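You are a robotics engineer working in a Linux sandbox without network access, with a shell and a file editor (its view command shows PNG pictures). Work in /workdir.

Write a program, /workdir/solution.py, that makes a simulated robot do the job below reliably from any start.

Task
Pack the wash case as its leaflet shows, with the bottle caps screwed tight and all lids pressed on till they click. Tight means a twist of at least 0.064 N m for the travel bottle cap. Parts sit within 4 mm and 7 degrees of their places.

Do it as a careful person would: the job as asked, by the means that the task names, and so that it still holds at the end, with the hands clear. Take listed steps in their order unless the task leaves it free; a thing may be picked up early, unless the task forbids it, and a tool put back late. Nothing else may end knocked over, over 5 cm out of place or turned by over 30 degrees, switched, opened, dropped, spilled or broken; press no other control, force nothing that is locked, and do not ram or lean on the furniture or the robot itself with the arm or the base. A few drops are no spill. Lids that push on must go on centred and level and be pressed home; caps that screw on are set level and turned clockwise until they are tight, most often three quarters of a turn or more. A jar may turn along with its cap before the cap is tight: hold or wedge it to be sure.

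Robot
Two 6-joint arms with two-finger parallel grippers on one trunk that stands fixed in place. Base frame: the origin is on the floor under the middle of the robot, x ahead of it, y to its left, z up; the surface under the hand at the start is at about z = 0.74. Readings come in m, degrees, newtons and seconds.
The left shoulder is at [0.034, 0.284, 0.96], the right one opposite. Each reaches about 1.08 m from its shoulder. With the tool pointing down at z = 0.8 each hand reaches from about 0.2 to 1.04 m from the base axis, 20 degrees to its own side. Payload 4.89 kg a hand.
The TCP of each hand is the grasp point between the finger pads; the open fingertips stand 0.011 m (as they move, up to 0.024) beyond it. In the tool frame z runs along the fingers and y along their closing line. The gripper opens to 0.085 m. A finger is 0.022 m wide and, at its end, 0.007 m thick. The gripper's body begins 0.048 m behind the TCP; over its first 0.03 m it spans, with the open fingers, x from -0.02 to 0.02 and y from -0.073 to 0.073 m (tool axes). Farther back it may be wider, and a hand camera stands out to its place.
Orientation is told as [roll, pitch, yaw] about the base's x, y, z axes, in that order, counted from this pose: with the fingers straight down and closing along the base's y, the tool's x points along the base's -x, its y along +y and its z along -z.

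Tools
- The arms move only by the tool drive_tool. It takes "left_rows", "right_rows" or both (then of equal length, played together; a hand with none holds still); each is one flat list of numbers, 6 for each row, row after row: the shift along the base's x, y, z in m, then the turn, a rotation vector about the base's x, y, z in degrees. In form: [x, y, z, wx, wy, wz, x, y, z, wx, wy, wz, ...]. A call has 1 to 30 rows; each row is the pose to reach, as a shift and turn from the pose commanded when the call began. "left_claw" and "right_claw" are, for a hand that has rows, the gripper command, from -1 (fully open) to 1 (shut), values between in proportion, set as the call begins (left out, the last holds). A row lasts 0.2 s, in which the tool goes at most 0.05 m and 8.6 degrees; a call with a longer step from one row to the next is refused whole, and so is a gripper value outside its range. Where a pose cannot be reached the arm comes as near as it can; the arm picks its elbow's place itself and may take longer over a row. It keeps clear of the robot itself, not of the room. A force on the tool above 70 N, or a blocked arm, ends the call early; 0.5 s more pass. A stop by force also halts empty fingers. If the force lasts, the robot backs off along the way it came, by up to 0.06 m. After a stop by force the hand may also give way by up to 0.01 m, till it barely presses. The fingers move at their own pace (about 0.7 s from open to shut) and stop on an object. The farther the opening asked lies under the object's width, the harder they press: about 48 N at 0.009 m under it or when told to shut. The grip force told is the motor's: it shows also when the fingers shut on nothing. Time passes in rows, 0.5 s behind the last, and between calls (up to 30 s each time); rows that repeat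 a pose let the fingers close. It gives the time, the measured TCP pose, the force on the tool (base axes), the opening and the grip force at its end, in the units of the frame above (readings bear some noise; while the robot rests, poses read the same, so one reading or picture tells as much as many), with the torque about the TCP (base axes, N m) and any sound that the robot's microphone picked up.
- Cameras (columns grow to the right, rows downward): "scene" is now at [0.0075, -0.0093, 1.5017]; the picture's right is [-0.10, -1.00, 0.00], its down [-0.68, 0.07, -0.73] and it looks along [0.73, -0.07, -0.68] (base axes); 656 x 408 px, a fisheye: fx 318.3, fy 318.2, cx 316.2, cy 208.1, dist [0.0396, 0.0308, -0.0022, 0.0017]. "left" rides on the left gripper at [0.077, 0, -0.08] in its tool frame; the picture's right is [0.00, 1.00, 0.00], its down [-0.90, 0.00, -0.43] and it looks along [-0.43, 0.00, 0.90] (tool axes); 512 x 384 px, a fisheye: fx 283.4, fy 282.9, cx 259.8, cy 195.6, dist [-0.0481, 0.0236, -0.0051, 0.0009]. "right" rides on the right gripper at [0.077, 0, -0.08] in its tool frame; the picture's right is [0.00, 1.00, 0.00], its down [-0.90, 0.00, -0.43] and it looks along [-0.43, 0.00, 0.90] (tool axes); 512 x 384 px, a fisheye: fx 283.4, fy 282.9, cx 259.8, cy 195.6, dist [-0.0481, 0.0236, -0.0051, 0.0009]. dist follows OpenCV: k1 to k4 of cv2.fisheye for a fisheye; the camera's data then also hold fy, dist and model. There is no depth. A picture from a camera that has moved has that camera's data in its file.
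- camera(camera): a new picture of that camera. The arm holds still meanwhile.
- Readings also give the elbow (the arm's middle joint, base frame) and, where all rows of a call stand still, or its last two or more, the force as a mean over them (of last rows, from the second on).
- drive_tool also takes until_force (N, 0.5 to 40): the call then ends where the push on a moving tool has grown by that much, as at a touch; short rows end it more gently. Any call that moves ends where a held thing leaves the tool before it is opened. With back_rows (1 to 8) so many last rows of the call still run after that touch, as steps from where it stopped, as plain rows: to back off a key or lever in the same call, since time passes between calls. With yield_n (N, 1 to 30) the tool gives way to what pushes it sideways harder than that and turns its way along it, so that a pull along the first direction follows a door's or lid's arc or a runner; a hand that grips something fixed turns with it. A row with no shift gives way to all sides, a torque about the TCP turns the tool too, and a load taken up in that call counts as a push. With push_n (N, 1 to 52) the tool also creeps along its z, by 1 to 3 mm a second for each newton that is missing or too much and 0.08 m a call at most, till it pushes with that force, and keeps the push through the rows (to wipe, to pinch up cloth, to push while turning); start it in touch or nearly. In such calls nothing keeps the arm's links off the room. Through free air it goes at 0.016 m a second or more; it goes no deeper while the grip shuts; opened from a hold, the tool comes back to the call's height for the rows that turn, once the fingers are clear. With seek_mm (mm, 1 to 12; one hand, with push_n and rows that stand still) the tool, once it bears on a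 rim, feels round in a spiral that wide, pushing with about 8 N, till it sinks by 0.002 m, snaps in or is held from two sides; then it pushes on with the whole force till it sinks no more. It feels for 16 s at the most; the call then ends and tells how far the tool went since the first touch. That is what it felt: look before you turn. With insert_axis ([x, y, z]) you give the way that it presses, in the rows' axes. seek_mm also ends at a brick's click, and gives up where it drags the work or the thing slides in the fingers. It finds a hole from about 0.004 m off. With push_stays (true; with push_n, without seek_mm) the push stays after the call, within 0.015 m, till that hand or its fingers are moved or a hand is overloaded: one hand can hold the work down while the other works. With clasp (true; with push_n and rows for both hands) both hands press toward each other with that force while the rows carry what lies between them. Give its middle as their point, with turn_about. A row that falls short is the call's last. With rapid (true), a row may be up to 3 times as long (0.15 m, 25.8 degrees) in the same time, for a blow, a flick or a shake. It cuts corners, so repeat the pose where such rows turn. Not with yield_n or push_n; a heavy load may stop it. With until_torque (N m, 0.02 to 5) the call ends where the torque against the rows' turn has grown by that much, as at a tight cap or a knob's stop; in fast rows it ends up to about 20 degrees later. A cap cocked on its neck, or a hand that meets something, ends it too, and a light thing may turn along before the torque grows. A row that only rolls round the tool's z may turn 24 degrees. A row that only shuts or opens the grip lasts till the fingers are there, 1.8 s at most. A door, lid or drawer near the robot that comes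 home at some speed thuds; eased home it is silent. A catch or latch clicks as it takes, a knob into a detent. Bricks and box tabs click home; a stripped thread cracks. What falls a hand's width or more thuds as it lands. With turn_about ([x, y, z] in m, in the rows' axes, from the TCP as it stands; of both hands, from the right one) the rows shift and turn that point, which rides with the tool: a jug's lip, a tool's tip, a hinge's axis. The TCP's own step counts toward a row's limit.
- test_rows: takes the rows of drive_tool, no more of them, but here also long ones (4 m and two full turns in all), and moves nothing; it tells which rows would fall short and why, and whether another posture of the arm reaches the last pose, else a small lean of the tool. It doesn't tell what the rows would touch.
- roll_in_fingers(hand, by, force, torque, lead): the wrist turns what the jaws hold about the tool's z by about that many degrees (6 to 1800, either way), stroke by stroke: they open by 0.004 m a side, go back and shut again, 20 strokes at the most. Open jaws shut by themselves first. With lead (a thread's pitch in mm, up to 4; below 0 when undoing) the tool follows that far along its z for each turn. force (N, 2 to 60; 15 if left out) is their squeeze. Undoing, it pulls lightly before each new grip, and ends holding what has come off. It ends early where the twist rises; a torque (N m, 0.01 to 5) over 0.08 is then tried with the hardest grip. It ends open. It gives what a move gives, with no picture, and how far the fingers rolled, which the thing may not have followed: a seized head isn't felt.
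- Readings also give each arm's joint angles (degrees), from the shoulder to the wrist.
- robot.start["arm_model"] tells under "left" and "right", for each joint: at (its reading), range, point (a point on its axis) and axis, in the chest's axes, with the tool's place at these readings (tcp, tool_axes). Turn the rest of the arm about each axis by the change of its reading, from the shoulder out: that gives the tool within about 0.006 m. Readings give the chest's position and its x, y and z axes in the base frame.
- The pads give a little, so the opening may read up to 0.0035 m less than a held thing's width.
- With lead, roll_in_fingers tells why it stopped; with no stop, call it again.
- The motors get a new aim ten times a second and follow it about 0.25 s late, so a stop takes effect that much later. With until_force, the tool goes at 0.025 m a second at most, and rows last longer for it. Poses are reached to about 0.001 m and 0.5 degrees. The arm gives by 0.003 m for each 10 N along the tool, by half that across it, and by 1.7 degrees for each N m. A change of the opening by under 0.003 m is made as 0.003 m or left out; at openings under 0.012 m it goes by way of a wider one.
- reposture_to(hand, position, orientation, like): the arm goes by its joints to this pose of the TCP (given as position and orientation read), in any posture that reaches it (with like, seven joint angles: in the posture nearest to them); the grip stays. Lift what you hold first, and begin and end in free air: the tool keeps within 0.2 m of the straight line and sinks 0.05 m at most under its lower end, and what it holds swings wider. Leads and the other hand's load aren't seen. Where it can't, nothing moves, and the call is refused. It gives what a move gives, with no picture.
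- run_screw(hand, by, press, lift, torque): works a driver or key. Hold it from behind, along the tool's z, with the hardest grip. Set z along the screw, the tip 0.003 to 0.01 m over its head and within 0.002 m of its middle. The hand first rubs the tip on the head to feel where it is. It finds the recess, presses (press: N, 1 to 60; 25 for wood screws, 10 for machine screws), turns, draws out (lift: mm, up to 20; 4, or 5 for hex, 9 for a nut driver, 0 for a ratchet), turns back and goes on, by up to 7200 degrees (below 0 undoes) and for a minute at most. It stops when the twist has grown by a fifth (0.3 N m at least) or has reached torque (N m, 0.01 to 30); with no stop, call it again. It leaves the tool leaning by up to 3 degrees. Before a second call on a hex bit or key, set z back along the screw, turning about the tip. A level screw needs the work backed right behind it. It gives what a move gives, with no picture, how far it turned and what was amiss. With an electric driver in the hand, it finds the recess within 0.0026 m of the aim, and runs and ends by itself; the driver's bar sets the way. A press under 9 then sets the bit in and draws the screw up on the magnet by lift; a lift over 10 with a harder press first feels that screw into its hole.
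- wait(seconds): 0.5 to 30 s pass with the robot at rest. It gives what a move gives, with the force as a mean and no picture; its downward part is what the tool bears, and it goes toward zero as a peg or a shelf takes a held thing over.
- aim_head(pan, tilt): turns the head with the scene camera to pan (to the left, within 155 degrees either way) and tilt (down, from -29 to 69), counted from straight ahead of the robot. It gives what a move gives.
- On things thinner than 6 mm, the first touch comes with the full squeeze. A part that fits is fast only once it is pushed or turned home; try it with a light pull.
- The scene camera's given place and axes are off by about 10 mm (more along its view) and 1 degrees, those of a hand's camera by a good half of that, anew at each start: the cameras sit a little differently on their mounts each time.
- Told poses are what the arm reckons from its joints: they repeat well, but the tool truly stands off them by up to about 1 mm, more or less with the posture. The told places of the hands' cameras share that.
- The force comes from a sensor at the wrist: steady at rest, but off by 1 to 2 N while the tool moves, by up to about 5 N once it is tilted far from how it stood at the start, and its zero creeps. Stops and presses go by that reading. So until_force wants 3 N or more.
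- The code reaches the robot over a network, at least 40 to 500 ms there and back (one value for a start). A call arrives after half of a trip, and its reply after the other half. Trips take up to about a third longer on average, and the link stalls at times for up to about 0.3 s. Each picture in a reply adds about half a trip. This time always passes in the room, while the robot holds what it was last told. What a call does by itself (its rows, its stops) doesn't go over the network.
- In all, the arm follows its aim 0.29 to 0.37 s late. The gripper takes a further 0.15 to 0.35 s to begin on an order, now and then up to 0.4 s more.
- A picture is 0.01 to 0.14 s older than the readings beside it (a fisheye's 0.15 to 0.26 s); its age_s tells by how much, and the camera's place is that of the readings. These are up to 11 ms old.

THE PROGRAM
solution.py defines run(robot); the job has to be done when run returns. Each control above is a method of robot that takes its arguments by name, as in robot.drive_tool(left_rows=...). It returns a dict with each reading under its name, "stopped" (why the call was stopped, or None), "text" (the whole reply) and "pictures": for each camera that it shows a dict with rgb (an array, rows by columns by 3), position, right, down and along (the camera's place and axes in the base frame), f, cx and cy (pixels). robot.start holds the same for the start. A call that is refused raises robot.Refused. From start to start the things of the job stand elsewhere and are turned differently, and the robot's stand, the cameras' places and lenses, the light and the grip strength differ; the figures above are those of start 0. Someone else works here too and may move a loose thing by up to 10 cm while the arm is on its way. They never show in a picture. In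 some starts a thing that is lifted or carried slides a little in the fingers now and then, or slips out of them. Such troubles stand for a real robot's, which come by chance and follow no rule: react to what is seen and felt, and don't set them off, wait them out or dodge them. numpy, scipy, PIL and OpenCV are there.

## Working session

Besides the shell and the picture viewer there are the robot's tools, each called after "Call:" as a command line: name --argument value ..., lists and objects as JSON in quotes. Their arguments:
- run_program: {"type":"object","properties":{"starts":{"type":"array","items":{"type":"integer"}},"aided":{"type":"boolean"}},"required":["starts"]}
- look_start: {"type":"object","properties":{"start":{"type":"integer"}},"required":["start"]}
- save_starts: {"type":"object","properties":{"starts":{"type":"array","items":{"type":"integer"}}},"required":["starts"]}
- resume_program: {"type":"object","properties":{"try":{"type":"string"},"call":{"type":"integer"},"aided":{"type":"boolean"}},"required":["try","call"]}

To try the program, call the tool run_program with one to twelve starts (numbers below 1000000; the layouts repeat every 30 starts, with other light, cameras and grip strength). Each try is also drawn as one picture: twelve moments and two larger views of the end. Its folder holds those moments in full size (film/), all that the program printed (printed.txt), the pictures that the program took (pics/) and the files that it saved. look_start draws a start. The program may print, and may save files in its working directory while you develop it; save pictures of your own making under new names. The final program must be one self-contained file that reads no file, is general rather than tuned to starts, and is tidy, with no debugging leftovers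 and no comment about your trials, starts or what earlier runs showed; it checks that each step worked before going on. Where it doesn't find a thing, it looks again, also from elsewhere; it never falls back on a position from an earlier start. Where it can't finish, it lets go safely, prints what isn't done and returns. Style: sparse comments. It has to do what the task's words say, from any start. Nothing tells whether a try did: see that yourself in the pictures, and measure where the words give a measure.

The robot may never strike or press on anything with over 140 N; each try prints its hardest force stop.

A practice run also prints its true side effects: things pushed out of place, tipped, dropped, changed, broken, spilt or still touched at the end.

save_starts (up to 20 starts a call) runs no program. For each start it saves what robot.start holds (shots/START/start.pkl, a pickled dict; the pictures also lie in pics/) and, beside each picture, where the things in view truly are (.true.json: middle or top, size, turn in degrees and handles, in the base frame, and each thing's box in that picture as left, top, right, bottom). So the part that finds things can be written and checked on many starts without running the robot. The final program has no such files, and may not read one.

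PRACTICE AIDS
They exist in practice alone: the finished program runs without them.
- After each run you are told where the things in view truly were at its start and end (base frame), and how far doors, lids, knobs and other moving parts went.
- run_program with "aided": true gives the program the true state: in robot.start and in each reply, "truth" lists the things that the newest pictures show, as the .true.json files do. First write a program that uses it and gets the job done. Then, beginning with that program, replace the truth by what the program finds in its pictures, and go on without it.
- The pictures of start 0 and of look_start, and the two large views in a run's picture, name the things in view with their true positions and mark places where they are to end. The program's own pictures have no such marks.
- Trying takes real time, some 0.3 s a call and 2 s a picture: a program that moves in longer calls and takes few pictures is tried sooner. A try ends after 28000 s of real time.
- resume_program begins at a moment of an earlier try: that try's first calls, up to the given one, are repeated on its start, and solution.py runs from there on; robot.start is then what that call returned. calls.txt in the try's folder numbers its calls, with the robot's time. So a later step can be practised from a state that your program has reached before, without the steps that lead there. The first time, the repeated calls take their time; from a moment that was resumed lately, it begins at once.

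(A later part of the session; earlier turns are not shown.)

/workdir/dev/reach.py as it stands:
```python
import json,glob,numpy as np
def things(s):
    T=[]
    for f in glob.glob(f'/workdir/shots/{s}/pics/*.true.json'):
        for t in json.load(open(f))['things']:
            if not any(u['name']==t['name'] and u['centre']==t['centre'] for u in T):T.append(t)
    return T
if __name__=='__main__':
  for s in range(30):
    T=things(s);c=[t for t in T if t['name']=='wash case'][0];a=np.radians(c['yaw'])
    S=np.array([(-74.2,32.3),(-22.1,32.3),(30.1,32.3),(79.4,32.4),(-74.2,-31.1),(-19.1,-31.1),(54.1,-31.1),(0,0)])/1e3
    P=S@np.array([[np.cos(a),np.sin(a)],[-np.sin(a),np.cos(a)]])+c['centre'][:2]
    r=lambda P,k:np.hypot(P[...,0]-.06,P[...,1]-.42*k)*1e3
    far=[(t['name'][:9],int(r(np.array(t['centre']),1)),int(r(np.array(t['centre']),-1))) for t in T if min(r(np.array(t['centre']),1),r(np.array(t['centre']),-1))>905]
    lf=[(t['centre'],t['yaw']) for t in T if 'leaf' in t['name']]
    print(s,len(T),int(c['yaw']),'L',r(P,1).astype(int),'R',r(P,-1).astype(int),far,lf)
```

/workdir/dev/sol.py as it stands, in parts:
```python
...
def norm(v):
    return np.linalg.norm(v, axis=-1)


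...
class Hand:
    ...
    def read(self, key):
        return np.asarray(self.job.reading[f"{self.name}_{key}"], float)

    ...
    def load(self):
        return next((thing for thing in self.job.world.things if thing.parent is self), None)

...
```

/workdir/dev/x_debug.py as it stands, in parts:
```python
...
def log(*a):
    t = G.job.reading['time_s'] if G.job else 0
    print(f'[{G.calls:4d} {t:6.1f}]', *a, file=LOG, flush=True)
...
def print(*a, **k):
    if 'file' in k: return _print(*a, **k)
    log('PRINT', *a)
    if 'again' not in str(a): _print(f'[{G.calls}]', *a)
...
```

```bash
cd /workdir/dev; cat src/30_view.py src/35_fit.py; ls *.py | tr '\n' ' '
```

```text
# ---------------------------------------------------------------- pictures

# Log red/green and log blue/green against the table's wood: a span, its tolerance, the least brightness.
COLOURS = {
    "wood": ((0.03, -0.05), (-0.02, 0.04), 0.03, -1.0),
    "pink": ((0.12, 0.35), (0.65, 0.57), 0.06, -1.5),
    "green": ((-0.42, 0.10), (-0.95, -0.10), 0.065, -1.8),
    "yellow": ((-0.10, -0.27), (0.02, -1.30), 0.07, -1.5),
    "orange": ((0.20, -0.20), (0.50, -0.85), 0.08, -1.8),
    "peach": ((0.11, -0.02), (0.26, -0.10), 0.035, -0.4),
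    "purple": ((-0.04, 0.55), (0.22, 1.15), 0.07, -1.8),
    "teal": ((-0.55, 0.27), (-1.20, 0.30), 0.065, -1.8),
    "red": ((0.32, 0.23), (1.10, 0.24), 0.07, -1.5),
    "soap": ((-0.13, 0.115), (-0.165, 0.16), 0.02, -0.8),
    "white": ((-0.16, 0.235), (-0.205, 0.285), 0.02, -0.6),
    "tray": ((-0.245, 0.33), (-0.285, 0.37), 0.02, -0.9),
    "navy": ((-0.33, 0.48), (-0.47, 0.66), 0.05, -2.2),
}

# What glare or shade can make of a colour, and how far that counts.
ALIKE = {"white": {"soap": 0.6}, "tray": {"white": 0.6}, "red": {"pink": 0.8}, "orange": {"peach": 0.9, "red": 0.6}}


def label_colours(rgb):
    logs = np.log(cv2.GaussianBlur(rgb, (0, 0), 0.8) + 8)
    tone = np.dstack([logs[..., 0] - logs[..., 1], logs[..., 2] - logs[..., 1], logs.max(-1)])
    sample = tone[::3, ::3].reshape(-1, 3)
    sample = sample[sample[:, 2] > 3.7]
    wood = np.array([0.205, -0.30, 4.7])
    for spread in (0.2, 0.12, 0.08):
        near = norm(sample[:, :2] - wood[:2]) < spread
        if near.sum() > 100:
            wood = np.median(sample[near], axis=0)
    a, b, light = cv2.split((tone - wood).astype(np.float32))
    best = np.full(a.shape, 3.0, np.float32)
    labels = np.full(a.shape, -1, np.int8)
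    for index, ((a0, b0), (a1, b1), tolerance, darkest) in enumerate(COLOURS.values()):
        da, db = a1 - a0, b1 - b0
        along = np.clip(((a - a0) * da + (b - b0) * db) / (da * da + db * db), 0, 1)
        miss = np.hypot(a - a0 - along * da, b - b0 - along * db) / tolerance
        better = (miss < best) & (light > darkest)
        best[better], labels[better] = miss[better], index
    return labels, light


def told_pose(picture):
    u, _, v = np.linalg.svd(np.c_[picture["right"], picture["down"], picture["along"]])
    pose = frame(picture["position"])
    pose[:3, :3] = u @ v
    return pose


class View:
    """A picture with its lens and place; a hand's picture also knows where the fingers were."""

    def __init__(self, picture, hand=None):
        self.rgb = np.asarray(picture["rgb"], np.float32)
        self.labels, self.light = label_colours(self.rgb)
        self.told = told_pose(picture)
        self.focus = np.array([picture["f"], picture["fy"]])
        self.centre = np.array([picture["cx"], picture["cy"]])
        self.lens = np.r_[np.asarray(picture["dist"], float)[::-1], 1.0]
        self.hand = hand
        if hand:
            self.tool, self.opening = hand.pose, hand.opening

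    @property
    def pose(self):
        return self.tool @ self.hand.mount if self.hand else self.told

    def project(self, points):
        pose = self.pose
        local = (points - pose[:3, 3]) @ pose[:3, :3]
        off_axis = np.hypot(local[..., 0], local[..., 1]) + 1e-12
        angle = np.minimum(np.arctan2(off_axis, local[..., 2]), 1.7)
        bent = angle * np.polyval(self.lens, angle * angle)
        return self.centre + self.focus * local[..., :2] * (bent / off_axis)[..., None]

    def rays(self, pixels):
        offset = (pixels - self.centre) / self.focus
        angle = norm(offset)
        for _ in range(6):
            angle = norm(offset) / np.polyval(self.lens, angle * angle)
        return np.c_[unit(offset) * np.sin(angle)[:, None], np.cos(angle)] @ self.pose[:3, :3].T

    def edges(self):
        """The direction of the edges as a doubled angle, of length near 1 on the crest of a clear one."""
        logs = np.log(cv2.GaussianBlur(self.rgb, (0, 0), 1.2) + 8)
        doubled = ((cv2.Sobel(logs, -1, 1, 0) + 1j * cv2.Sobel(logs, -1, 0, 1)) ** 2).sum(-1)
        doubled /= cv2.dilate(np.abs(doubled), np.ones((5, 5))) + 0.2
        return np.dstack([doubled.real, doubled.imag]).astype(np.float32)

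    def remoteness(self, point):
        """The distance to a point, counted longer towards the picture's edge; infinite outside it."""
        half = np.array(self.labels.shape[::-1]) / 2
        offset = self.project(point) - half
        inside = (np.abs(offset) < half).all()
        return norm(self.pose[:3, 3] - point) * (1 + (norm(offset) / 260) ** 2) if inside else np.inf

    def where(self, colour):
        weights = {colour: 1.0, **ALIKE.get(colour, {})}
        return np.array([weights.get(name, 0) for name in COLOURS] + [0], np.float32)[self.labels]

    def cover(self, clouds, grow=0):
        """Mask of the pixels that convex point clouds cover."""
        mask = np.zeros(self.labels.shape, np.uint8)
        for cloud in clouds:
            hull = cv2.convexHull(self.project(cloud).astype(np.float32))
            cv2.fillConvexPoly(mask, np.round(hull * 8).astype(np.int32), 1, shift=3)
        return widened(mask, grow)


def widened(image, cells):
    return cv2.dilate(image, cv2.getStructuringElement(cv2.MORPH_ELLIPSE, (2 * cells + 1,) * 2))


def sample(image, pixels, outside=0.0, smooth=cv2.INTER_LINEAR):
    return cv2.remap(image, pixels.astype(np.float32), None, smooth, borderValue=outside)
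# ---------------------------------------------------------------- fitting shapes to pictures

def outline(view, kind, pose, count=90):
    """Points along a thing's silhouette, with its direction there, in the base frame."""
    to_camera = inverse(view.pose) @ pose
    hulls = []
    for solid in kind.seen:
        local = put(to_camera, solid.points)
        if local[:, 2].min() < 0.01:
            return np.zeros((0, 3)), np.zeros((0, 3))
        flat = local[:, :2] / local[:, 2:]
        order = cv2.convexHull(flat.astype(np.float32), returnPoints=False).ravel()
        order = np.r_[order, order[0]]
        hulls.append((solid.points[order], flat[order]))
    spacing = sum(norm(np.diff(flat, axis=0)).sum() for _, flat in hulls) / (3 * count)
    points, directions = [], []
    for ring, seen in hulls:
        run = np.r_[0, np.cumsum(norm(np.diff(seen, axis=0)))]
        marks = np.arange(spacing / 2, run[-1], spacing)
        here = np.stack([np.interp(marks, run, axis) for axis in ring.T], -1)
        along = unit(np.diff(ring, axis=0)[np.searchsorted(run, marks) - 1])
        local = put(to_camera, here)
        keep = np.ones(len(here), bool)
        for other, flat in hulls:
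            if other is not ring:
                sides = unit(np.diff(flat, axis=0))
                offset = (local[:, :2] / local[:, 2:])[:, None] - flat[:-1]
                keep &= (sides[:, 0] * offset[..., 1] - sides[:, 1] * offset[..., 0]).min(1) < -0.002
        points.append(here[keep])
        directions.append(along[keep])
    chosen = np.linspace(0, sum(map(len, points)), count, endpoint=False).astype(int)
    points, directions = [np.vstack(points)[chosen]], [np.vstack(directions)[chosen]]
    for x, y, radius in kind.holes:
        points.append(np.c_[MM * ((x, y) + radius * CIRCLE), np.full(len(CIRCLE), kind.height)])
        directions.append(np.c_[CIRCLE[:, ::-1] * (-1, 1), np.zeros(len(CIRCLE))])
    return put(pose, np.vstack(points)), np.vstack(directions) @ pose[:3, :3].T


def trace(view, own, hidden, points, directions, reach, lenient=False):
    """Looks across an outline for the edge of the colour `own`; if lenient, any clear edge will do instead.

    Gives the visible points, their normals in the picture, and the pixels of the edge (NaN if none).
    """
    pixels = view.project(points)
    height, width = hidden.shape
    column, row = np.clip(np.round(pixels).astype(int), 0, (width - 1, height - 1)).T
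    half = np.array([width, height]) / 2
    shown = (hidden[row, column] == 0) & (np.abs(pixels - half) < half - 5).all(1)
    points, pixels = points[shown], pixels[shown]
    if not len(points):
        return points, pixels, pixels
    along = unit(view.project(points + 1e-4 * directions[shown]) - pixels)
    normals = along[:, ::-1] * (1, -1)
    steps = np.arange(-reach - 4, reach + 4.1, 0.5)
    line = pixels[:, None] + normals[:, None] * steps[:, None]
    colour = sum(sample(view.rgb, line + aside * along[:, None], smooth=cv2.INTER_CUBIC) for aside in (-1.3, 0, 1.3))
    colour = (colour + np.roll(colour, 1, 1) + np.roll(colour, -1, 1)) / 9
    own = cv2.blur(sample(own, line), (4, 1))
    change = np.roll(colour, -1, 1) - np.roll(colour, 1, 1)
    # Shading changes brightness, the edge changes hue too: brightness counts less.
    brighter = dot(change, unit(np.roll(colour, 4, 1) + 1))
    strength = np.sqrt(np.maximum(dot(change, change) - 0.92 * brighter ** 2, 0))
    before, after = np.roll(strength, 1, 1), np.roll(strength, -1, 1)
    contrast = np.roll(own, 5, 1) - 0.8 * np.roll(own, -5, 1)
    usable = (contrast > 0.3) & (strength > 1.2)
    if lenient:
        usable |= (contrast > -0.2) & (strength > max(2.5, 3.5 * np.percentile(strength, 30)))
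    usable &= (strength >= before) & (strength > after) & (np.abs(steps) <= reach) & (sample(hidden, line, 1) == 0)
    score = usable * np.maximum(contrast, 0.25) * np.sqrt(strength) * np.exp(-0.5 * (steps / reach) ** 2)
    best = np.arange(len(points)), score.argmax(1)
    bend = np.minimum(before[best] + after[best] - 2 * strength[best], -1e-6)
    offset = steps[best[1]] + 0.25 * (before[best] - after[best]) / bend
    return points, normals, pixels + normals * np.where(usable[best], offset, np.nan)[:, None]


@dataclass
class Fit:
    pose: np.ndarray
    shown: int
    facings: np.ndarray

    @property
    def matched(self):
        return len(self.facings)

    @property
    def slack(self):
        """The level directions across which too few matched edges run to fix the pose."""
        support, directions = np.linalg.eigh(self.facings.T @ self.facings)
        return np.c_[directions.T, (0, 0)][support < 8]

    def update(self, before):
        """The pose found, but where `before` has it along the slack directions."""
        return shifted(self.pose, self.slack.T @ self.slack @ (before - self.pose)[:3, 3])

    @property
    def share(self):
        return self.matched / (self.shown + 5)

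    @property
    def sure(self):
        return self.matched >= 28 and self.share >= 0.52

    @property
    def absent(self):
        return self.shown >= 45 and self.share < (0.4 if self.shown >= 100 else 0.25)


def fit(kind, pose, views, masks, give, about=None, floor=0.0, reach=12.0, lenient=False, calibrate=False):
    """Moves `pose` till the outline lies on the edges in all views.

    `give` is how far it is expected to move along (mm) and round (degrees) the axes of `about`.
    With `calibrate`, the mount of the views' camera is corrected as well.
    """
    about = pose if about is None else about
    relative = inverse(about) @ pose
    scale = np.r_[give, np.array([8, 8, 8, 1, 1, 1]) * calibrate] * np.tile(np.repeat([MM, np.pi / 180], 3), 2)
    owns = [view.where(kind.colour) for view in views]
    state = np.zeros(12)
    hand = views[0].hand
    mount = hand.mount if calibrate else None
    for span in np.maximum(reach * 0.6 ** np.arange(np.ceil(np.log(reach / 2) / np.log(1 / 0.6)) + 2), 2):
        rows, misses, facings, shown = [], [], [], 0
        for view, own, hidden in zip(views, owns, masks):
            points, directions = outline(view, kind, pose, 160 if kind is CASE else 90)
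            above = points[:, 2] > floor
            points, normals, edges = trace(view, own, hidden, points[above], directions[above], span, lenient)
            shown += len(points)
            found = np.isfinite(edges[:, 0])
            points, normals, edges = points[found], normals[found], edges[found]
            pixels = view.project(points)
            slope = dot(view.project(points + 1e-5 * np.eye(3)[:, None]) - pixels, normals).T / 1e-5
            pivot, camera = (pose @ inverse(relative))[:3, 3], view.pose
            rows.append(np.c_[slope @ about[:3, :3], np.cross(points - pivot, slope) @ about[:3, :3],
                              -slope @ camera[:3, :3], -np.cross(points - camera[:3, 3], slope) @ camera[:3, :3]])
            misses.append(dot(edges - pixels, normals))
            facings.append(unit(slope[:, :2]))
        rows, misses = np.vstack(rows) * scale, np.concatenate(misses)
        step = np.zeros(12)
        for tolerance in (1.0, 0.5, 0.25, 0.25):
            weighted = rows.T / (1 + ((misses - rows @ step) / (span * tolerance)) ** 2)
            step = np.linalg.solve(weighted @ rows + np.eye(12), weighted @ misses - state)
        state += step
        change = state * scale
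        pose = about @ frame(change[:3], np.degrees(change[3:6])) @ relative
        if calibrate:
            hand.mount = mount @ frame(change[6:9], np.degrees(change[9:]))
    return Fit(pose, shown, np.vstack(facings)[np.abs(misses - rows @ step) < 1.1])


class Imprint:
    """The edges that a part shows when just gripped, from which to tell how it has slid between the pads."""

    def __init__(self, part, view, hidden):
        edges = view.edges()
        own = view.cover([put(part.pose, solid.points) for solid in part.kind.seen], 2) > hidden
        rows, columns = np.argwhere(own & (norm(edges) > 0.55)).T
        chosen = slice(None, None, len(rows) // 500 + 1)
        self.edges = edges[rows[chosen], columns[chosen]]
        rays = view.rays(np.c_[columns, rows][chosen])
        points = view.pose[:3, 3] + rays[:, None] * np.arange(0.05, 0.25, MM / 2)[:, None]
        gaps = np.min([solid.distance(put(inverse(part.pose), points)) for solid in part.kind.seen], axis=0)
        points = points[np.arange(len(points)), np.maximum(gaps, 0).argmin(1)]
        self.points = put(inverse(part.pose), points)
        self.range = int(max(np.ptp(put(inverse(view.tool), points)[:, 0]) * 0.8 / MM, 24))
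        pads = part.pose @ upright(0, part.hold.aside * MM, (part.hold.tips + 8) * MM)
        pads = upright(*pads[:3, 3], tool_angles(view.tool)[0])
        self.pads_in_tool, self.part_in_pads = inverse(view.tool) @ pads, inverse(pads) @ part.pose

    def slid(self, slides):
        """The part's poses in the tool frame after slides: across and up (mm), and round the closing line."""
        poses = np.tile(np.eye(4), (len(slides), 1, 1))
        poses[:, :3, :3] = Rotation.from_euler("y", slides[:, 2:], degrees=True).as_matrix()
        poses[:, (0, 2), 3] = slides[:, :2] * MM
        return self.pads_in_tool @ poses @ self.part_in_pads

    def follow(self, view, local):
        """The part's pose in the tool frame if one matches clearly better than `local`, else None."""
        if len(self.points) < 30:
            return None
        edges = view.edges()

        def match(poses):
            return dot(sample(edges, view.project(put(view.tool @ poses, self.points))), self.edges).mean(1)

        present = match(local[None])[0]
        if present > 0.72 * dot(self.edges, self.edges).mean():
            return None
        best = np.array([0, -9, 0])
        for steps, size in (((self.range, 13, 8), 1.0), ((3, 3, 3), 0.3)):
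            grid = np.stack(np.meshgrid(*[np.arange(-n, n + 1) for n in steps]), -1).reshape(-1, 3)
            slides = best + grid * size * (0.75, 1.0, 1.5)
            scores = np.concatenate([match(self.slid(some)) for some in np.array_split(slides, 20)])
            scores -= 0.05 * np.log1p(norm(slides / (6, 12, 9)))
            best = slides[scores.argmax()]
        return self.slid(best[None])[0] if present < 0.72 * scores.max() else None
b1.py b2.py b3.py b4.py ba.py cam.py col0.py conf.py data.py e1.py e10.py e11.py e12.py e13.py e14.py e15.py e16.py e2.py e3.py e4.py e5.py e6.py e7.py e8.py e9.py ed.py endoff.py fake.py fallen.py final_v1.py flip.py grips.py held.py hist.py ins.py kin.py leaf.py lib0.py lib1.py mont.py mv.py r1.py raw.py reach.py rp.py scat.py show.py sl2.py sl3.py slides.py sol.py t1.py t10.py t11.py t12.py t13.py t14.py t15.py t16.py t17.py t18.py t19.py t2.py t20.py t21.py t22.py t23.py t24.py t25.py t26.py t27.py t28.py t29.py t3.py t30.py t31.py t4.py t5.py t6.py t7.py t8.py t9.py t_table.py viz.py x_corner.py x_debug.py x_drop.py x_e1.py x_lid.py x_probe.py x_reach.py x_seek.py x_survey.py 
```

```bash
cd /workdir/dev; grep -c "wash case lid is not in its place\|wash case lid does not" /workdir/runs/0[34]*/log.txt /workdir/runs/04[12]*/printed.txt | grep -v ':0'; python3 - <<'EOF'
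import re,glob
for f in sorted(glob.glob('/workdir/runs/0[34]*/log.txt')):
    L=open(f).read().split('######## pack wash case lid')
    if len(L)<2: continue
    L=L[-1].split('LOWER wash case lid')
    if len(L)<2: continue
    s=[re.sub(r'\s+',' ',l.split('fit ')[1].split('] [')[0]).replace('wash case','').replace('give','') for l in L[-1].split('\n') if 'fit wash case' in l]
    if f.split('/')[-2][:3] in('040','046','047'): print(f.split('/')[-2],' | '.join(s)[:200])
EOF
python3 - <<'EOF'
import pickle,cv2,numpy as np
ims=[]
for r,c in (('047_start213',60),('047_start226',42),('047_start226',38)):
    import glob
    f=sorted(q for q in glob.glob(f'/workdir/runs/{r}/v/*.pkl') if int(q[-8:-4])<=c+1)[-1];print(f)
    import sys;sys.path.insert(0,'/workdir/dev')
    d=pickle.load(open(f,'rb'));ims.append(np.uint8(np.clip(d['pic']['rgb'][...,::-1]*1.3,0,255)))
cv2.imwrite('/workdir/pics/m.png',np.hstack(ims))
EOF
```

```text
/workdir/runs/034_start1/log.txt:1
/workdir/runs/040_start144/log.txt:1
/workdir/runs/047_start213/log.txt:5
/workdir/runs/047_start226/log.txt:1
/workdir/runs/041_start2014/printed.txt:1
040_start120  lid 0.7 86/90=0.91 move [ 0.88 -0.45 0. 
040_start123  lid 0.7 64/90=0.67 move [ 0.27 -0.07 0. 
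040_start138  lid 0.7 90/90=0.95 move [ 1.12 -0.19 0. 
040_start139  lid 0.7 62/90=0.65 move [-0.27 -0.68 0. 
040_start140  lid 0.7 81/90=0.85 move [-0.21 0.29 0. 
040_start141  lid 0.7 88/90=0.93 move [-0.01 0.03 0. 
040_start142  lid 0.7 90/90=0.95 move [0.14 0.29 0. 
040_start143  lid 0.7 84/90=0.88 move [0.39 0.35 0. 
040_start144  lid 0.7 88/90=0.93 move [ 0.34 -0.32 0. 
040_start145  lid 0.7 88/90=0.93 move [ 0.24 -0.05 0. 
040_start146  lid 0.7 57/90=0.60 move [-0.13 -0.41 0. 
040_start147  lid 0.7 66/90=0.69 move [-0.47 1.33 0. 
046_start150  lid 0.7 82/90=0.86 move [-1.13 0.49 0. 
046_start153  lid 0.7 88/90=0.93 move [ 0.03 -0.43 0. 
046_start157  lid 0.7 60/90=0.63 move [ 1.72 -0.85 0. 
046_start159  lid 0.7 85/90=0.89 move [-0.15 -1.26 0. 
046_start160  lid 0.7 56/90=0.59 move [-0.44 0.2 0. 
046_start164  lid 0.7 86/90=0.91 move [-0.14 -0.04 0.  |  6 44/45=0.88 move [-3.28 -0.09 0. 
046_start165  lid 0.7 86/90=0.91 move [ 1.4 -0.77 0. 
046_start189  lid 0.7 84/90=0.88 move [ 0.18 -0.26 0. 
046_start190  lid 0.7 90/90=0.95 move [-0.24 -0.05 0. 
046_start195  lid 0.7 90/90=0.95 move [0.04 0.36 0. 
046_start2024  lid 0.7 58/90=0.61 move [-0.13 0.51 0.  |  6 47/47=0.90 move [-3.71 -0.07 0. 
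047_start210  lid 0.7 75/90=0.79 move [-0.47 0.64 0. 
047_start213  6 46/47=0.88 move [-3.09 -0.95 -0.  |  lid 0.7 85/90=0.89 move [3.32 1.04 0. 
047_start215  6 47/47=0.90 move [-0.03 0.3 0.  |  lid 0.7 85/90=0.89 move [0.92 1.82 0. 
047_start220  lid 0.7 77/90=0.81 move [1.21 0.88 0. 
047_start224  lid 0.7 90/90=0.95 move [-1.71 -1.18 0. 
047_start226  lid 0.7 79/90=0.83 move [ 0.1 -0.11 0. 
047_start227  6 46/48=0.87 move [-2.09 0.05 0.  |  lid 0.7 88/90=0.93 move [2.41 0.04 0. 
047_start232  lid 0.7 84/90=0.88 move [-0.02 0.2 0. 
/workdir/runs/047_start213/v/0060.pkl
/workdir/runs/047_start226/v/0042.pkl
/workdir/runs/047_start226/v/0039.pkl
```

View /workdir/pics/m.png

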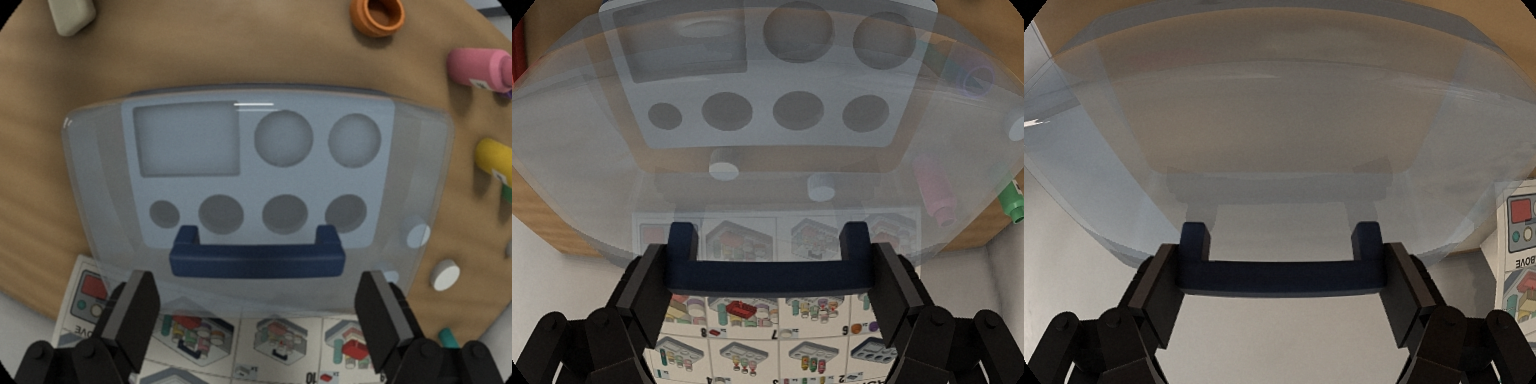

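```bash
cd /workdir/dev; awk '/^\[ *(8[89]|9[0-7]) /' /workdir/runs/046_start160/log.txt | cut -c1-190; echo; awk '/^\[ *(6[89]|7[0-7]) /' /workdir/runs/039_start138/log.txt | cut -c1-190; cat slides.py | head -30; python3 - <<'EOF'
import pickle,glob,numpy as np,os
from reach import things
out=[]
for f in sorted(glob.glob('/workdir/runs/0[34]*start*/end_truth.pkl')):
    n=int(f.split('/')[-2].split('start')[1]);T={u['name']:u for u in pickle.load(open(f,'rb'))}
    s=[u for u in things(n%30) if u['name']=='wash case'][0];e=T['wash case']
    out.append((round(np.linalg.norm(np.subtract(s['centre'],e['centre']))*1e3),round((e['yaw']-s['yaw']+180)%360-180),f.split('/')[-2]))
print(len(out),sorted(out)[::-1][:14])
EOF
```

```text
[  88  203.2]   l n13 d[ -0.09  -0.   -51.39] w[ 0.04 -0.04 -0.04] _force=7 -> p [1005.9  325.9  807.5] o [ -0.2  18.1 140. ] F [-0.2  0.6  0.7] T [-0.08, -0.01, 0.0] g50.4/0 
[  89  206.7] picture left
[  89  206.7]    errs wash case:[-1.84 -0.3  -0.    0.03] soap dish lid:[-2.31 -1.43 -0.2  -0.91]
[  90  206.7]   l n5 d[0. 0. 0.] w[0. 0. 0.] t_claw=0.341 -> p [1005.9  325.9  807.7] o [ -0.2  18.1 140. ] F [-0.3  1.1  0.5] T [-0.15, -0.03, -0.02] g35.2/30 
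[  91  209.4] picture left
[  91  209.4] == place left
[  92  209.4]   l n22 d[-147.87  -39.63   12.3 ] w[  -0.1    -0.06 -163.87]  -> p [858.2 286.2 819.4] o [  0.   18.2 -23.9] F [ 1.3 -0.3  1. ] T [0.03, 0.14, 0.03] g35.2/31 
[  93  216.1]   l n25 d[ -36.72 -231.85   34.48] w[   0.04    0.07 -131.06]  -> p [821.2  54.1 854.8] o [  -0.3   18.2 -154.9] F [-1.1  1.1  1.4] T [0.03, -0.15, -0.05] g35.2/31 
[  94  222.0] picture left
[  94  222.0]    SLID? [ 6.2   0.06 16.  ] [ 0.    6.45 -0.02]
[  94  222.0]    fit wash case give6 23/137=0.16 move [ 1.93 -2.22  0.  ] [ 0.    0.   -1.29]
[  94  222.0]    errs wash case:[-1.23 -0.16  0.    0.39] conditioner bottle:[-7.57 -3.98 11.61] conditioner bottle's cap:[-2.33  3.16  0.25] soap dish lid:[-2.31 -1.43 -0.2  -0.91]
[  94  222.0] PRINT the wash case has moved; trying again
[  94  222.0] == place left
[  95  222.0]   l n7 d[  7.09 -22.45  -0.18] w[-0.04  0.01  4.33]  -> p [828.   32.4 853.4] o [  -0.4   18.1 -151. ] F [-1.2  0.5 -1.2] T [-0.05, -0.16, -0.06] g35.2/31 
[  96  225.7] picture left
[  96  225.7]    SLID? [10.34  0.05 15.  ] [ 0.    8.55 -0.03]
[  96  225.7]    fit wash case give6 119/128=0.89 move [ 0.66 -2.47 -0.  ] [0.  0.  0.6]
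[  96  225.7]    errs wash case:[-1.57 -0.62 -0.   -0.01] conditioner bottle:[-6.97 -4.45 11.2 ] conditioner bottle's cap:[-2.33  3.16  0.25] soap dish lid:[-2.31 -1.43 -0.2  -0.91]
[  96  225.7]    fit wash case give0.7 118/127=0.89 move [-0.01 -0.   -0.  ] [ 0.  0. -0.]
[  97  225.7]   l n1 d[ 1.1 -3.   0. ] w[-0.05 -0.03  0.7 ]  -> p [829.5  28.7 853.6] o [  -0.4   18.1 -150.2] F [-1.3  0.3 -1.2] T [-0.02, -0.19, -0.06] g35.2/30 

[  68  141.8] picture left
[  68  141.8]    fit wash case give6 162/320=0.50 move [-3.97  5.79  0.  ] [ 0.    0.   -6.46]
[  68  141.8]    errs wash case:[10.14 46.06  0.    6.92] shampoo bottle:[0.87 0.07 0.41]
[  68  141.8]    fit wash case give0.7 64/317=0.20 move [-1.71  1.82  0.  ] [0.   0.   0.28]
[  69  141.8]   l n1 d[-1.13  0.75  2.25] w[-0.07  0.18 -0.2 ]  -> p [807.4  75.5 865.6] o [ -0.4 -11.5 -10.5] F [ 0.   0.1 -0.6] T [-0.01, -0.02, -0.03] g35.2/24 
[  70  144.3]   l n3 d[ 0.    0.08 -4.56] w[ 0.1  -0.11  0.09] _force=6 -> p [807.3  75.4 860.8] o [ -0.3 -11.6 -10.4] F [0.4 0.3 0.1] T [-0.03, 0.06, -0.02] g35.2/24 
[  71  145.7]   l n2 d[ 0.03  0.11 -1.47] w[ 0.08 -0.07  0.05]  -> p [807.8  76.6 859.6] o [ -0.3 -11.6 -10.4] F [0.4 0.  0. ] T [0.0, 0.06, -0.01] g35.2/24 
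[  72  146.9]   l n8 d[-0.12 -0.25 -6.06] w[ 0.08 -0.07  0.05]  -> p [807.7  75.5 853.3] o [  0.1 -11.9 -10.1] F [ 0.1  0.2 -0.2] T [-0.04, 0.02, -0.02] g35.2/24 
[  73  149.3]   l n19 d[  0.   0. -26.] w[0. 0. 0.] _force=5 -> p [808.1  75.5 847.3] o [  0.1 -11.9 -10.1] F [-0.2  0.6  1. ] T [-0.08, 0.0, -0.03] g35.2/24 stopped in row 8 (left hand): th
[  73  151.5]    LOWER shampoo bottle straight felt [-0.3  0.2 -0.2] height 16.4
[  74  151.5]   l n5 d[ 0.  0. 16.] w[-0.  0.  0.]  -> p [807.7  75.6 862.8] o [  0.1 -11.9 -10.1] F [-0.5  0.4 -1.1] T [-0.06, -0.1, -0.04] g35.2/25 
[  75  153.3] picture left
[  75  153.3]    fit wash case give6 169/320=0.52 move [-3.95  5.64  0.  ] [ 0.    0.   -6.43]
[  75  153.3]    errs wash case:[ 6.19 51.71  0.    0.49] shampoo bottle:[1.17 0.37 0.41]
[  75  153.3] PRINT the wash case has moved; trying again
[  75  153.3] == place left
[  76  153.3]   l n6 d[4.52 2.25 6.25] w[-0.07  0.12 -6.63]  -> p [812.   78.5 869.1] o [  0.1 -11.9 -16.8] F [-0.5 -0.1 -0.3] T [0.01, -0.1, -0.02] g35.2/25 
[  77  157.0] picture left
[  77  157.0]    fit wash case give6 159/320=0.49 move [-0.07 -0.11 -0.  ] [0.   0.   0.05]
[  77  157.0]    errs wash case:[ 6.19 51.71  0.    0.49] shampoo bottle:[ 0.29 -0.48  0.71]
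[  77  157.0]    fit wash case give0.7 159/320=0.49 move [-0.07 -0.1  -0.  ] [0.   0.   0.04]
from show import *
def tr(t,v):
    c=put(t.pose,UP[None]*t.kind.height/2)[0];T=[u for u in v.truth or [] if u['name']==tname(t)]
    return min(T,key=lambda u:norm(np.array(u['centre'])-c)) if T else None
if __name__=='__main__':
 for r in sys.argv[1:]:
  for d in sorted(glob.glob(f'/workdir/runs/{r}*')):
    r=d.split('/')[-1];prev=None;last={}
    for n in pics(r):
        D=pickle.load(open(f'{d}/v/{n:04d}.pkl','rb'));job=Job(R0(D['state']['reading']));restore(job,D['state']);h=[h for h in job.hands if h.name==D['hand']][0]
        class v:truth=D['truth']
        t=h.load;u=t and tr(t,v)
        if u:
            loc=put(inverse(h.pose),np.array([u['centre']]))[0]*1e3;tilt=u.get('tilt',u.get('lean'))
            if prev and prev[0]==t.name and norm(loc-prev[1])>2:print(r,n,'SLIDE',t.name,loc-prev[1],{k:u[k] for k in u if k not in('name','centre','box','size','bbox')})
            prev=(t.name,loc)
        else:prev=None
        for u in v.truth:
            if u['name'] not in('travel bottle cap','cream pot lid'):
                c=np.array(u['centre']);tt=[t for t in job.world.things if tname(t)==u['name']]
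                if tt and tt[0].parent is None and u['name'] in last and norm(c-last[u['name']])>.004:print(r,n,'MOVED',u['name'],(c-last[u['name']])*1e3)
                last[u['name']]=c
 print(v.truth[0])
88 [(48, -7, '039_start138'), (25, 10, '033_start29'), (18, 3, '046_start160'), (14, 1, '033_start27'), (11, 0, '046_start190'), (10, 3, '037_start17'), (8, -4, '035_start12'), (7, -1, '040_start141'), (6, -1, '046_start164'), (5, 0, '047_start215'), (5, 0, '046_start159'), (5, 0, '037_start15'), (5, -1, '033_start25'), (4, 2, '040_start123')]
```

```bash
cd /workdir/dev; awk '/^\[ *(6[0-8]) /' /workdir/runs/039_start138/log.txt | cut -c1-190; python3 slides.py 039_start138 046_start160 046_start164 046_start190 046_start189 040 2>&1 | grep "SLIDE\|MOVED.*case" | cut -c1-130; grep -h -o "SLID? \[[^]]*\]" /workdir/runs/04[06]*/log.txt | awk '{gsub(/[\[\]]/," "); print int($4+0.5)}' | sort -n | tr '\n' ' '
```

```text
[  60  128.4]   l n5 d[ 0.  0. 16.] w[ 0.  0. -0.]  -> p [808.4  76.4 862.9] o [  0.1 -12.  -10.5] F [ 0.1  0.5 -0.8] T [-0.07, -0.01, -0.04] g35.2/25 
[  61  130.2] picture left
[  61  130.2]    fit wash case give6 163/320=0.50 move [-3.74  5.72  0.  ] [ 0.    0.   -6.45]
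[  61  130.2]    errs wash case:[10.14 46.06  0.    6.92] shampoo bottle:[0.94 0.11 0.52]
[  61  130.2]    fit wash case give0.7 70/320=0.22 move [-1.9   2.26  0.  ] [ 0.    0.   -0.68]
[  62  130.2]   l n1 d[ 0.3  -1.62  2.99] w[-0.14  0.16  0.18]  -> p [808.5  74.9 865.2] o [  0.  -11.4 -10.1] F [ 0.5  0.4 -0.4] T [-0.07, 0.07, -0.04] g35.2/24 
[  63  132.8]   l n3 d[ 0.12  0.11 -4.44] w[-0.02 -0.12 -0.05] _force=6 -> p [808.5  75.1 860.9] o [  0.  -11.5 -10.1] F [ 0.4 -0.1 -0.4] T [0.01, 0.05, -0.02] g35.2/24 
[  64  134.2]   l n2 d[ 0.12  0.05 -1.5 ] w[-0.02 -0.09 -0.05]  -> p [809.2  74.9 859.9] o [  0.1 -11.9 -10.1] F [ 0.1 -0.2 -0.5] T [0.0, 0.0, -0.01] g35.2/24 
[  65  135.4]   l n8 d[-0.09  0.11 -6.15] w[-0.02  0.03 -0.06]  -> p [808.5  75.1 853.7] o [  0.1 -11.9 -10.1] F [ 0.5 -0.3  0. ] T [0.03, 0.06, 0.0] g35.2/25 
[  66  137.8]   l n19 d[  0.   0. -26.] w[-0. -0. -0.] _force=5 -> p [808.6  74.9 847.3] o [  0.1 -12.  -10.1] F [0.2 0.1 0.9] T [-0.03, -0.01, -0.01] g35.2/25 stopped in row 8 (left hand): 
[  66  140.1]    LOWER shampoo bottle straight felt [ 0.4 -0.1  0.5] height 16.4
[  67  140.1]   l n5 d[ 0.  0. 16.] w[ 0. -0.  0.]  -> p [808.4  75.3 862.8] o [  0.1 -11.9 -10.1] F [-0.2  0.4 -0.8] T [-0.07, -0.04, -0.04] g35.2/24 
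[  68  141.8] picture left
[  68  141.8]    fit wash case give6 162/320=0.50 move [-3.97  5.79  0.  ] [ 0.    0.   -6.46]
[  68  141.8]    errs wash case:[10.14 46.06  0.    6.92] shampoo bottle:[0.87 0.07 0.41]
[  68  141.8]    fit wash case give0.7 64/317=0.20 move [-1.71  1.82  0.  ] [0.   0.   0.28]
039_start138 40 MOVED wash case [-10. -45.   0.]
046_start160 94 MOVED wash case [  4. -20.   0.]
046_start160 101 SLIDE conditioner bottle [-2.205 -0.226 -0.986] {'yaw': -74.0, 'tilt': 0, 'foot_top_z': [0.74, 0.824]}
046_start160 101 MOVED wash case [-4.  4.  0.]
046_start190 545 MOVED wash case [-1. -5.  0.]
040_start120 537 SLIDE wash case lid [0.169 0.233 5.295] {'yaw': -90.0, 'tilt': 0, 'foot_top_z': [0.781, 0.896]}
040_start138 459 MOVED wash case lid [-37.  23.   0.]
040_start138 555 MOVED wash case [ 3. -3.  0.]
040_start139 474 MOVED wash case lid [-56. -48.   0.]
040_start141 448 SLIDE soap dish lid [ 0.488 -0.651 -1.879] {'yaw': -91.0, 'tilt': 3, 'foot_top_z': [0.797, 0.823]}
040_start144 482 MOVED wash case [4. 0. 0.]
040_start144 530 MOVED wash case [4. 0. 0.]
040_start144 561 MOVED wash case lid [  0.   0. -20.]
-4 -1 0 0 0 0 2 2 2 3 4 4 4 4 5 5 6 7 13 13 14 14 14 15 16 17 20 
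```

```bash
cd /workdir/dev; python3 - <<'EOF'
import pickle,glob,numpy as np,cv2
ims=[]
for r,lo,hi in (('046_start160',89,112),('046_start164',82,100),('046_start189',108,118)):
  for f in sorted(glob.glob(f'/workdir/runs/{r}/v/*.pkl')):
    c=int(f[-8:-4])
    if lo<=c<=hi:
        d=pickle.load(open(f,'rb'));R=d['state']['reading']
        u=[u for u in d['truth'] if u['name']=='conditioner bottle']
        print(r,c,np.round(R[d['hand']+'_position'],3),R[d['hand']+'_orientation'],R[d['hand']+'_grip_width'],[(a['centre'],a['yaw'],a['tilt']) for a in u])
        if r.endswith('160') and c in(91,94,101) or r.endswith('164') and c in (83,84,86,91): ims.append(np.uint8(np.clip(d['pic']['rgb'][...,::-1]*1.3,0,255)))
ims=ims[:6]+[ims[0]*0]*(6-len(ims))
cv2.imwrite('/workdir/pics/m.png',np.vstack([np.hstack(ims[:3]),np.hstack(ims[3:6])]))
EOF
awk '/^\[ *(9[8-9]|10[0-5]) /' /workdir/runs/046_start160/log.txt | cut -c1-190
```

```text
046_start160 89 [1.006 0.326 0.808] [-0.2, 18.1, 140.0] 0.0504 [([1.01, 0.323, 0.781], -74.0, 0)]
046_start160 91 [1.006 0.326 0.808] [-0.2, 18.1, 140.0] 0.0352 [([1.01, 0.324, 0.782], -74.0, 0)]
046_start160 94 [0.821 0.054 0.855] [-0.3, 18.2, -154.9] 0.0352 [([0.832, 0.06, 0.817], -9.0, 8)]
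046_start160 96 [0.828 0.032 0.853] [-0.4, 18.1, -151.0] 0.0352 [([0.838, 0.039, 0.816], -5.0, 7)]
046_start160 101 [0.921 0.26  0.819] [-0.2, 18.4, 139.9] 0.0352 [([0.929, 0.255, 0.782], -74.0, 0)]
046_start160 105 [0.921 0.26  0.891] [-0.3, 17.9, 139.8] 0.0504 [([0.929, 0.256, 0.781], -74.0, 0)]
046_start160 108 [0.833 0.031 0.888] [-0.2, -0.5, -39.7] 0.0504 [([0.929, 0.256, 0.781], -74.0, 0)]
046_start160 110 [0.928 0.256 0.889] [0.0, -0.1, 90.0] 0.0504 [([0.929, 0.256, 0.781], -74.0, 0)]
046_start164 83 [0.728 0.457 0.807] [0.3, 17.7, -60.0] 0.0359 [([0.727, 0.46, 0.782], 8.0, 0)]
046_start164 86 [0.918 0.038 0.854] [0.6, 17.8, 122.0] 0.0352 [([0.923, 0.028, 0.816], -161.0, 2)]
046_start164 91 [0.802 0.458 0.819] [0.3, 17.7, -59.8] 0.0352 [([0.798, 0.467, 0.782], 18.0, 1)]
046_start164 95 [0.803 0.456 0.89 ] [0.2, 18.0, -59.8] 0.0503 [([0.799, 0.465, 0.781], 18.0, 0)]
046_start164 98 [0.92  0.038 0.891] [0.3, 17.7, 112.3] 0.0503 [([0.799, 0.465, 0.781], 18.0, 0)]
046_start189 108 [0.886 0.373 0.772] [0.3, 12.1, -60.3] 0.0445 [([0.781, 0.014, 0.789], 82.0, 0)]
046_start189 110 [0.886 0.373 0.772] [0.3, 12.1, -60.3] 0.0296 [([0.781, 0.014, 0.789], 82.0, 0)]
046_start189 113 [0.885 0.016 0.88 ] [0.1, 12.3, 109.6] 0.0296 [([0.781, 0.014, 0.789], 82.0, 0)]
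[  98  228.1]   l n4 d[-0.07  0.08 -8.15] w[-0.05 -0.03  0.04] _force=6 -> p [829.2  28.5 853.1] o [  -0.4   18.2 -150.2] F [-1.1  0.5 -0.2] T [0.0, -0.2, -0.06] g35.2/30 stopped in row 3 (l
[  98  229.4]    LOWER conditioner bottle straight felt [0. 0. 0.] height 37.4
[  98  229.4] == set_down left 
[  99  229.4]   l n24 d[-93.33 247.23 -33.38] w[ -0.02  -0.17 162.43]  -> p [735.9 276.  819.3] o [-0.3 18.4 12.3] F [ 1.  -0.3  0.9] T [0.05, 0.09, -0.02] g35.2/31 
[ 100  236.1]   l n19 d[185.15 -15.58  -0.02] w[  0.08   0.09 127.71]  -> p [920.9 260.5 819.1] o [ -0.2  18.4 139.9] F [-0.8  0.6  0.1] T [-0.1, -0.08, 0.0] g35.2/30 
[ 101  240.8] picture left
[ 101  240.8]    SLID? [ 0.55  0.04 12.8 ] [ 0. -0. -0.]
[ 101  240.8]    fit wash case give6 70/83=0.80 move [-3.59 -1.84 -0.  ] [ 0.    0.   -1.02]
[ 101  240.8]    fit day cream pot's lid give6 24/24=0.83 move [0.35 1.54 0.  ] [0. 0. 0.]
[ 101  240.8]    fit night cream pot's lid give6 3/15=0.15 move [ 0.28 -1.33  0.  ] [0. 0. 0.]
[ 101  240.8]    errs wash case:[ 2.43 -4.62 -0.    0.99] shampoo bottle:[ 3.29 -4.25  0.5 ] shower gel bottle:[ 2.46 -4.42  0.5 ] conditioner bottle:[-1.47  0.33 -1.06] conditioner bottle's
[ 102  240.8]   l n5 d[-3.41  2.79 -5.82] w[0.06 0.07 0.03] _force=5 -> p [920.1 260.7 818.8] o [ -0.1  18.6 139.9] F [-1.1  1.   0. ] T [-0.16, -0.12, -0.01] g35.2/31 stopped in row 5 (left
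[ 103  243.8]   l n5 d[0. 0. 0.] w[0. 0. 0.] t_claw=-0.176 -> p [920.7 260.4 818.1] o [ -0.3  17.9 139.8] F [-0.9  0.2  0.3] T [-0.04, -0.09, 0.02] g50.4/0 
[ 104  246.3]   l n6 d[ 0.    0.   72.75] w[0. 0. 0.]  -> p [920.8 260.1 890.8] o [ -0.3  17.9 139.8] F [-0.2  0.4 -0.4] T [-0.08, -0.04, -0.01] g50.4/0 
[ 105  248.4] picture left
[ 105  248.4]    fit wash case give6 210/227=0.91 move [-4.58  3.46 -0.  ] [ 0.    0.   -0.99]
[ 105  248.4]    fit night cream pot's lid give6 23/28=0.70 move [-1.42  1.29  0.  ] [0. 0. 0.]
[ 105  248.4]    errs wash case:[ 2.43 -4.62 -0.    0.99] shampoo bottle:[ 3.29 -4.25  0.5 ] shower gel bottle:[ 2.46 -4.42  0.5 ] conditioner bottle's cap:[-2.33  3.16  0.25] soap dish lid:
[ 105  248.4] PRINT the conditioner bottle does not go in; trying again
[ 105  248.4] == find wash case conditioner bottle
```

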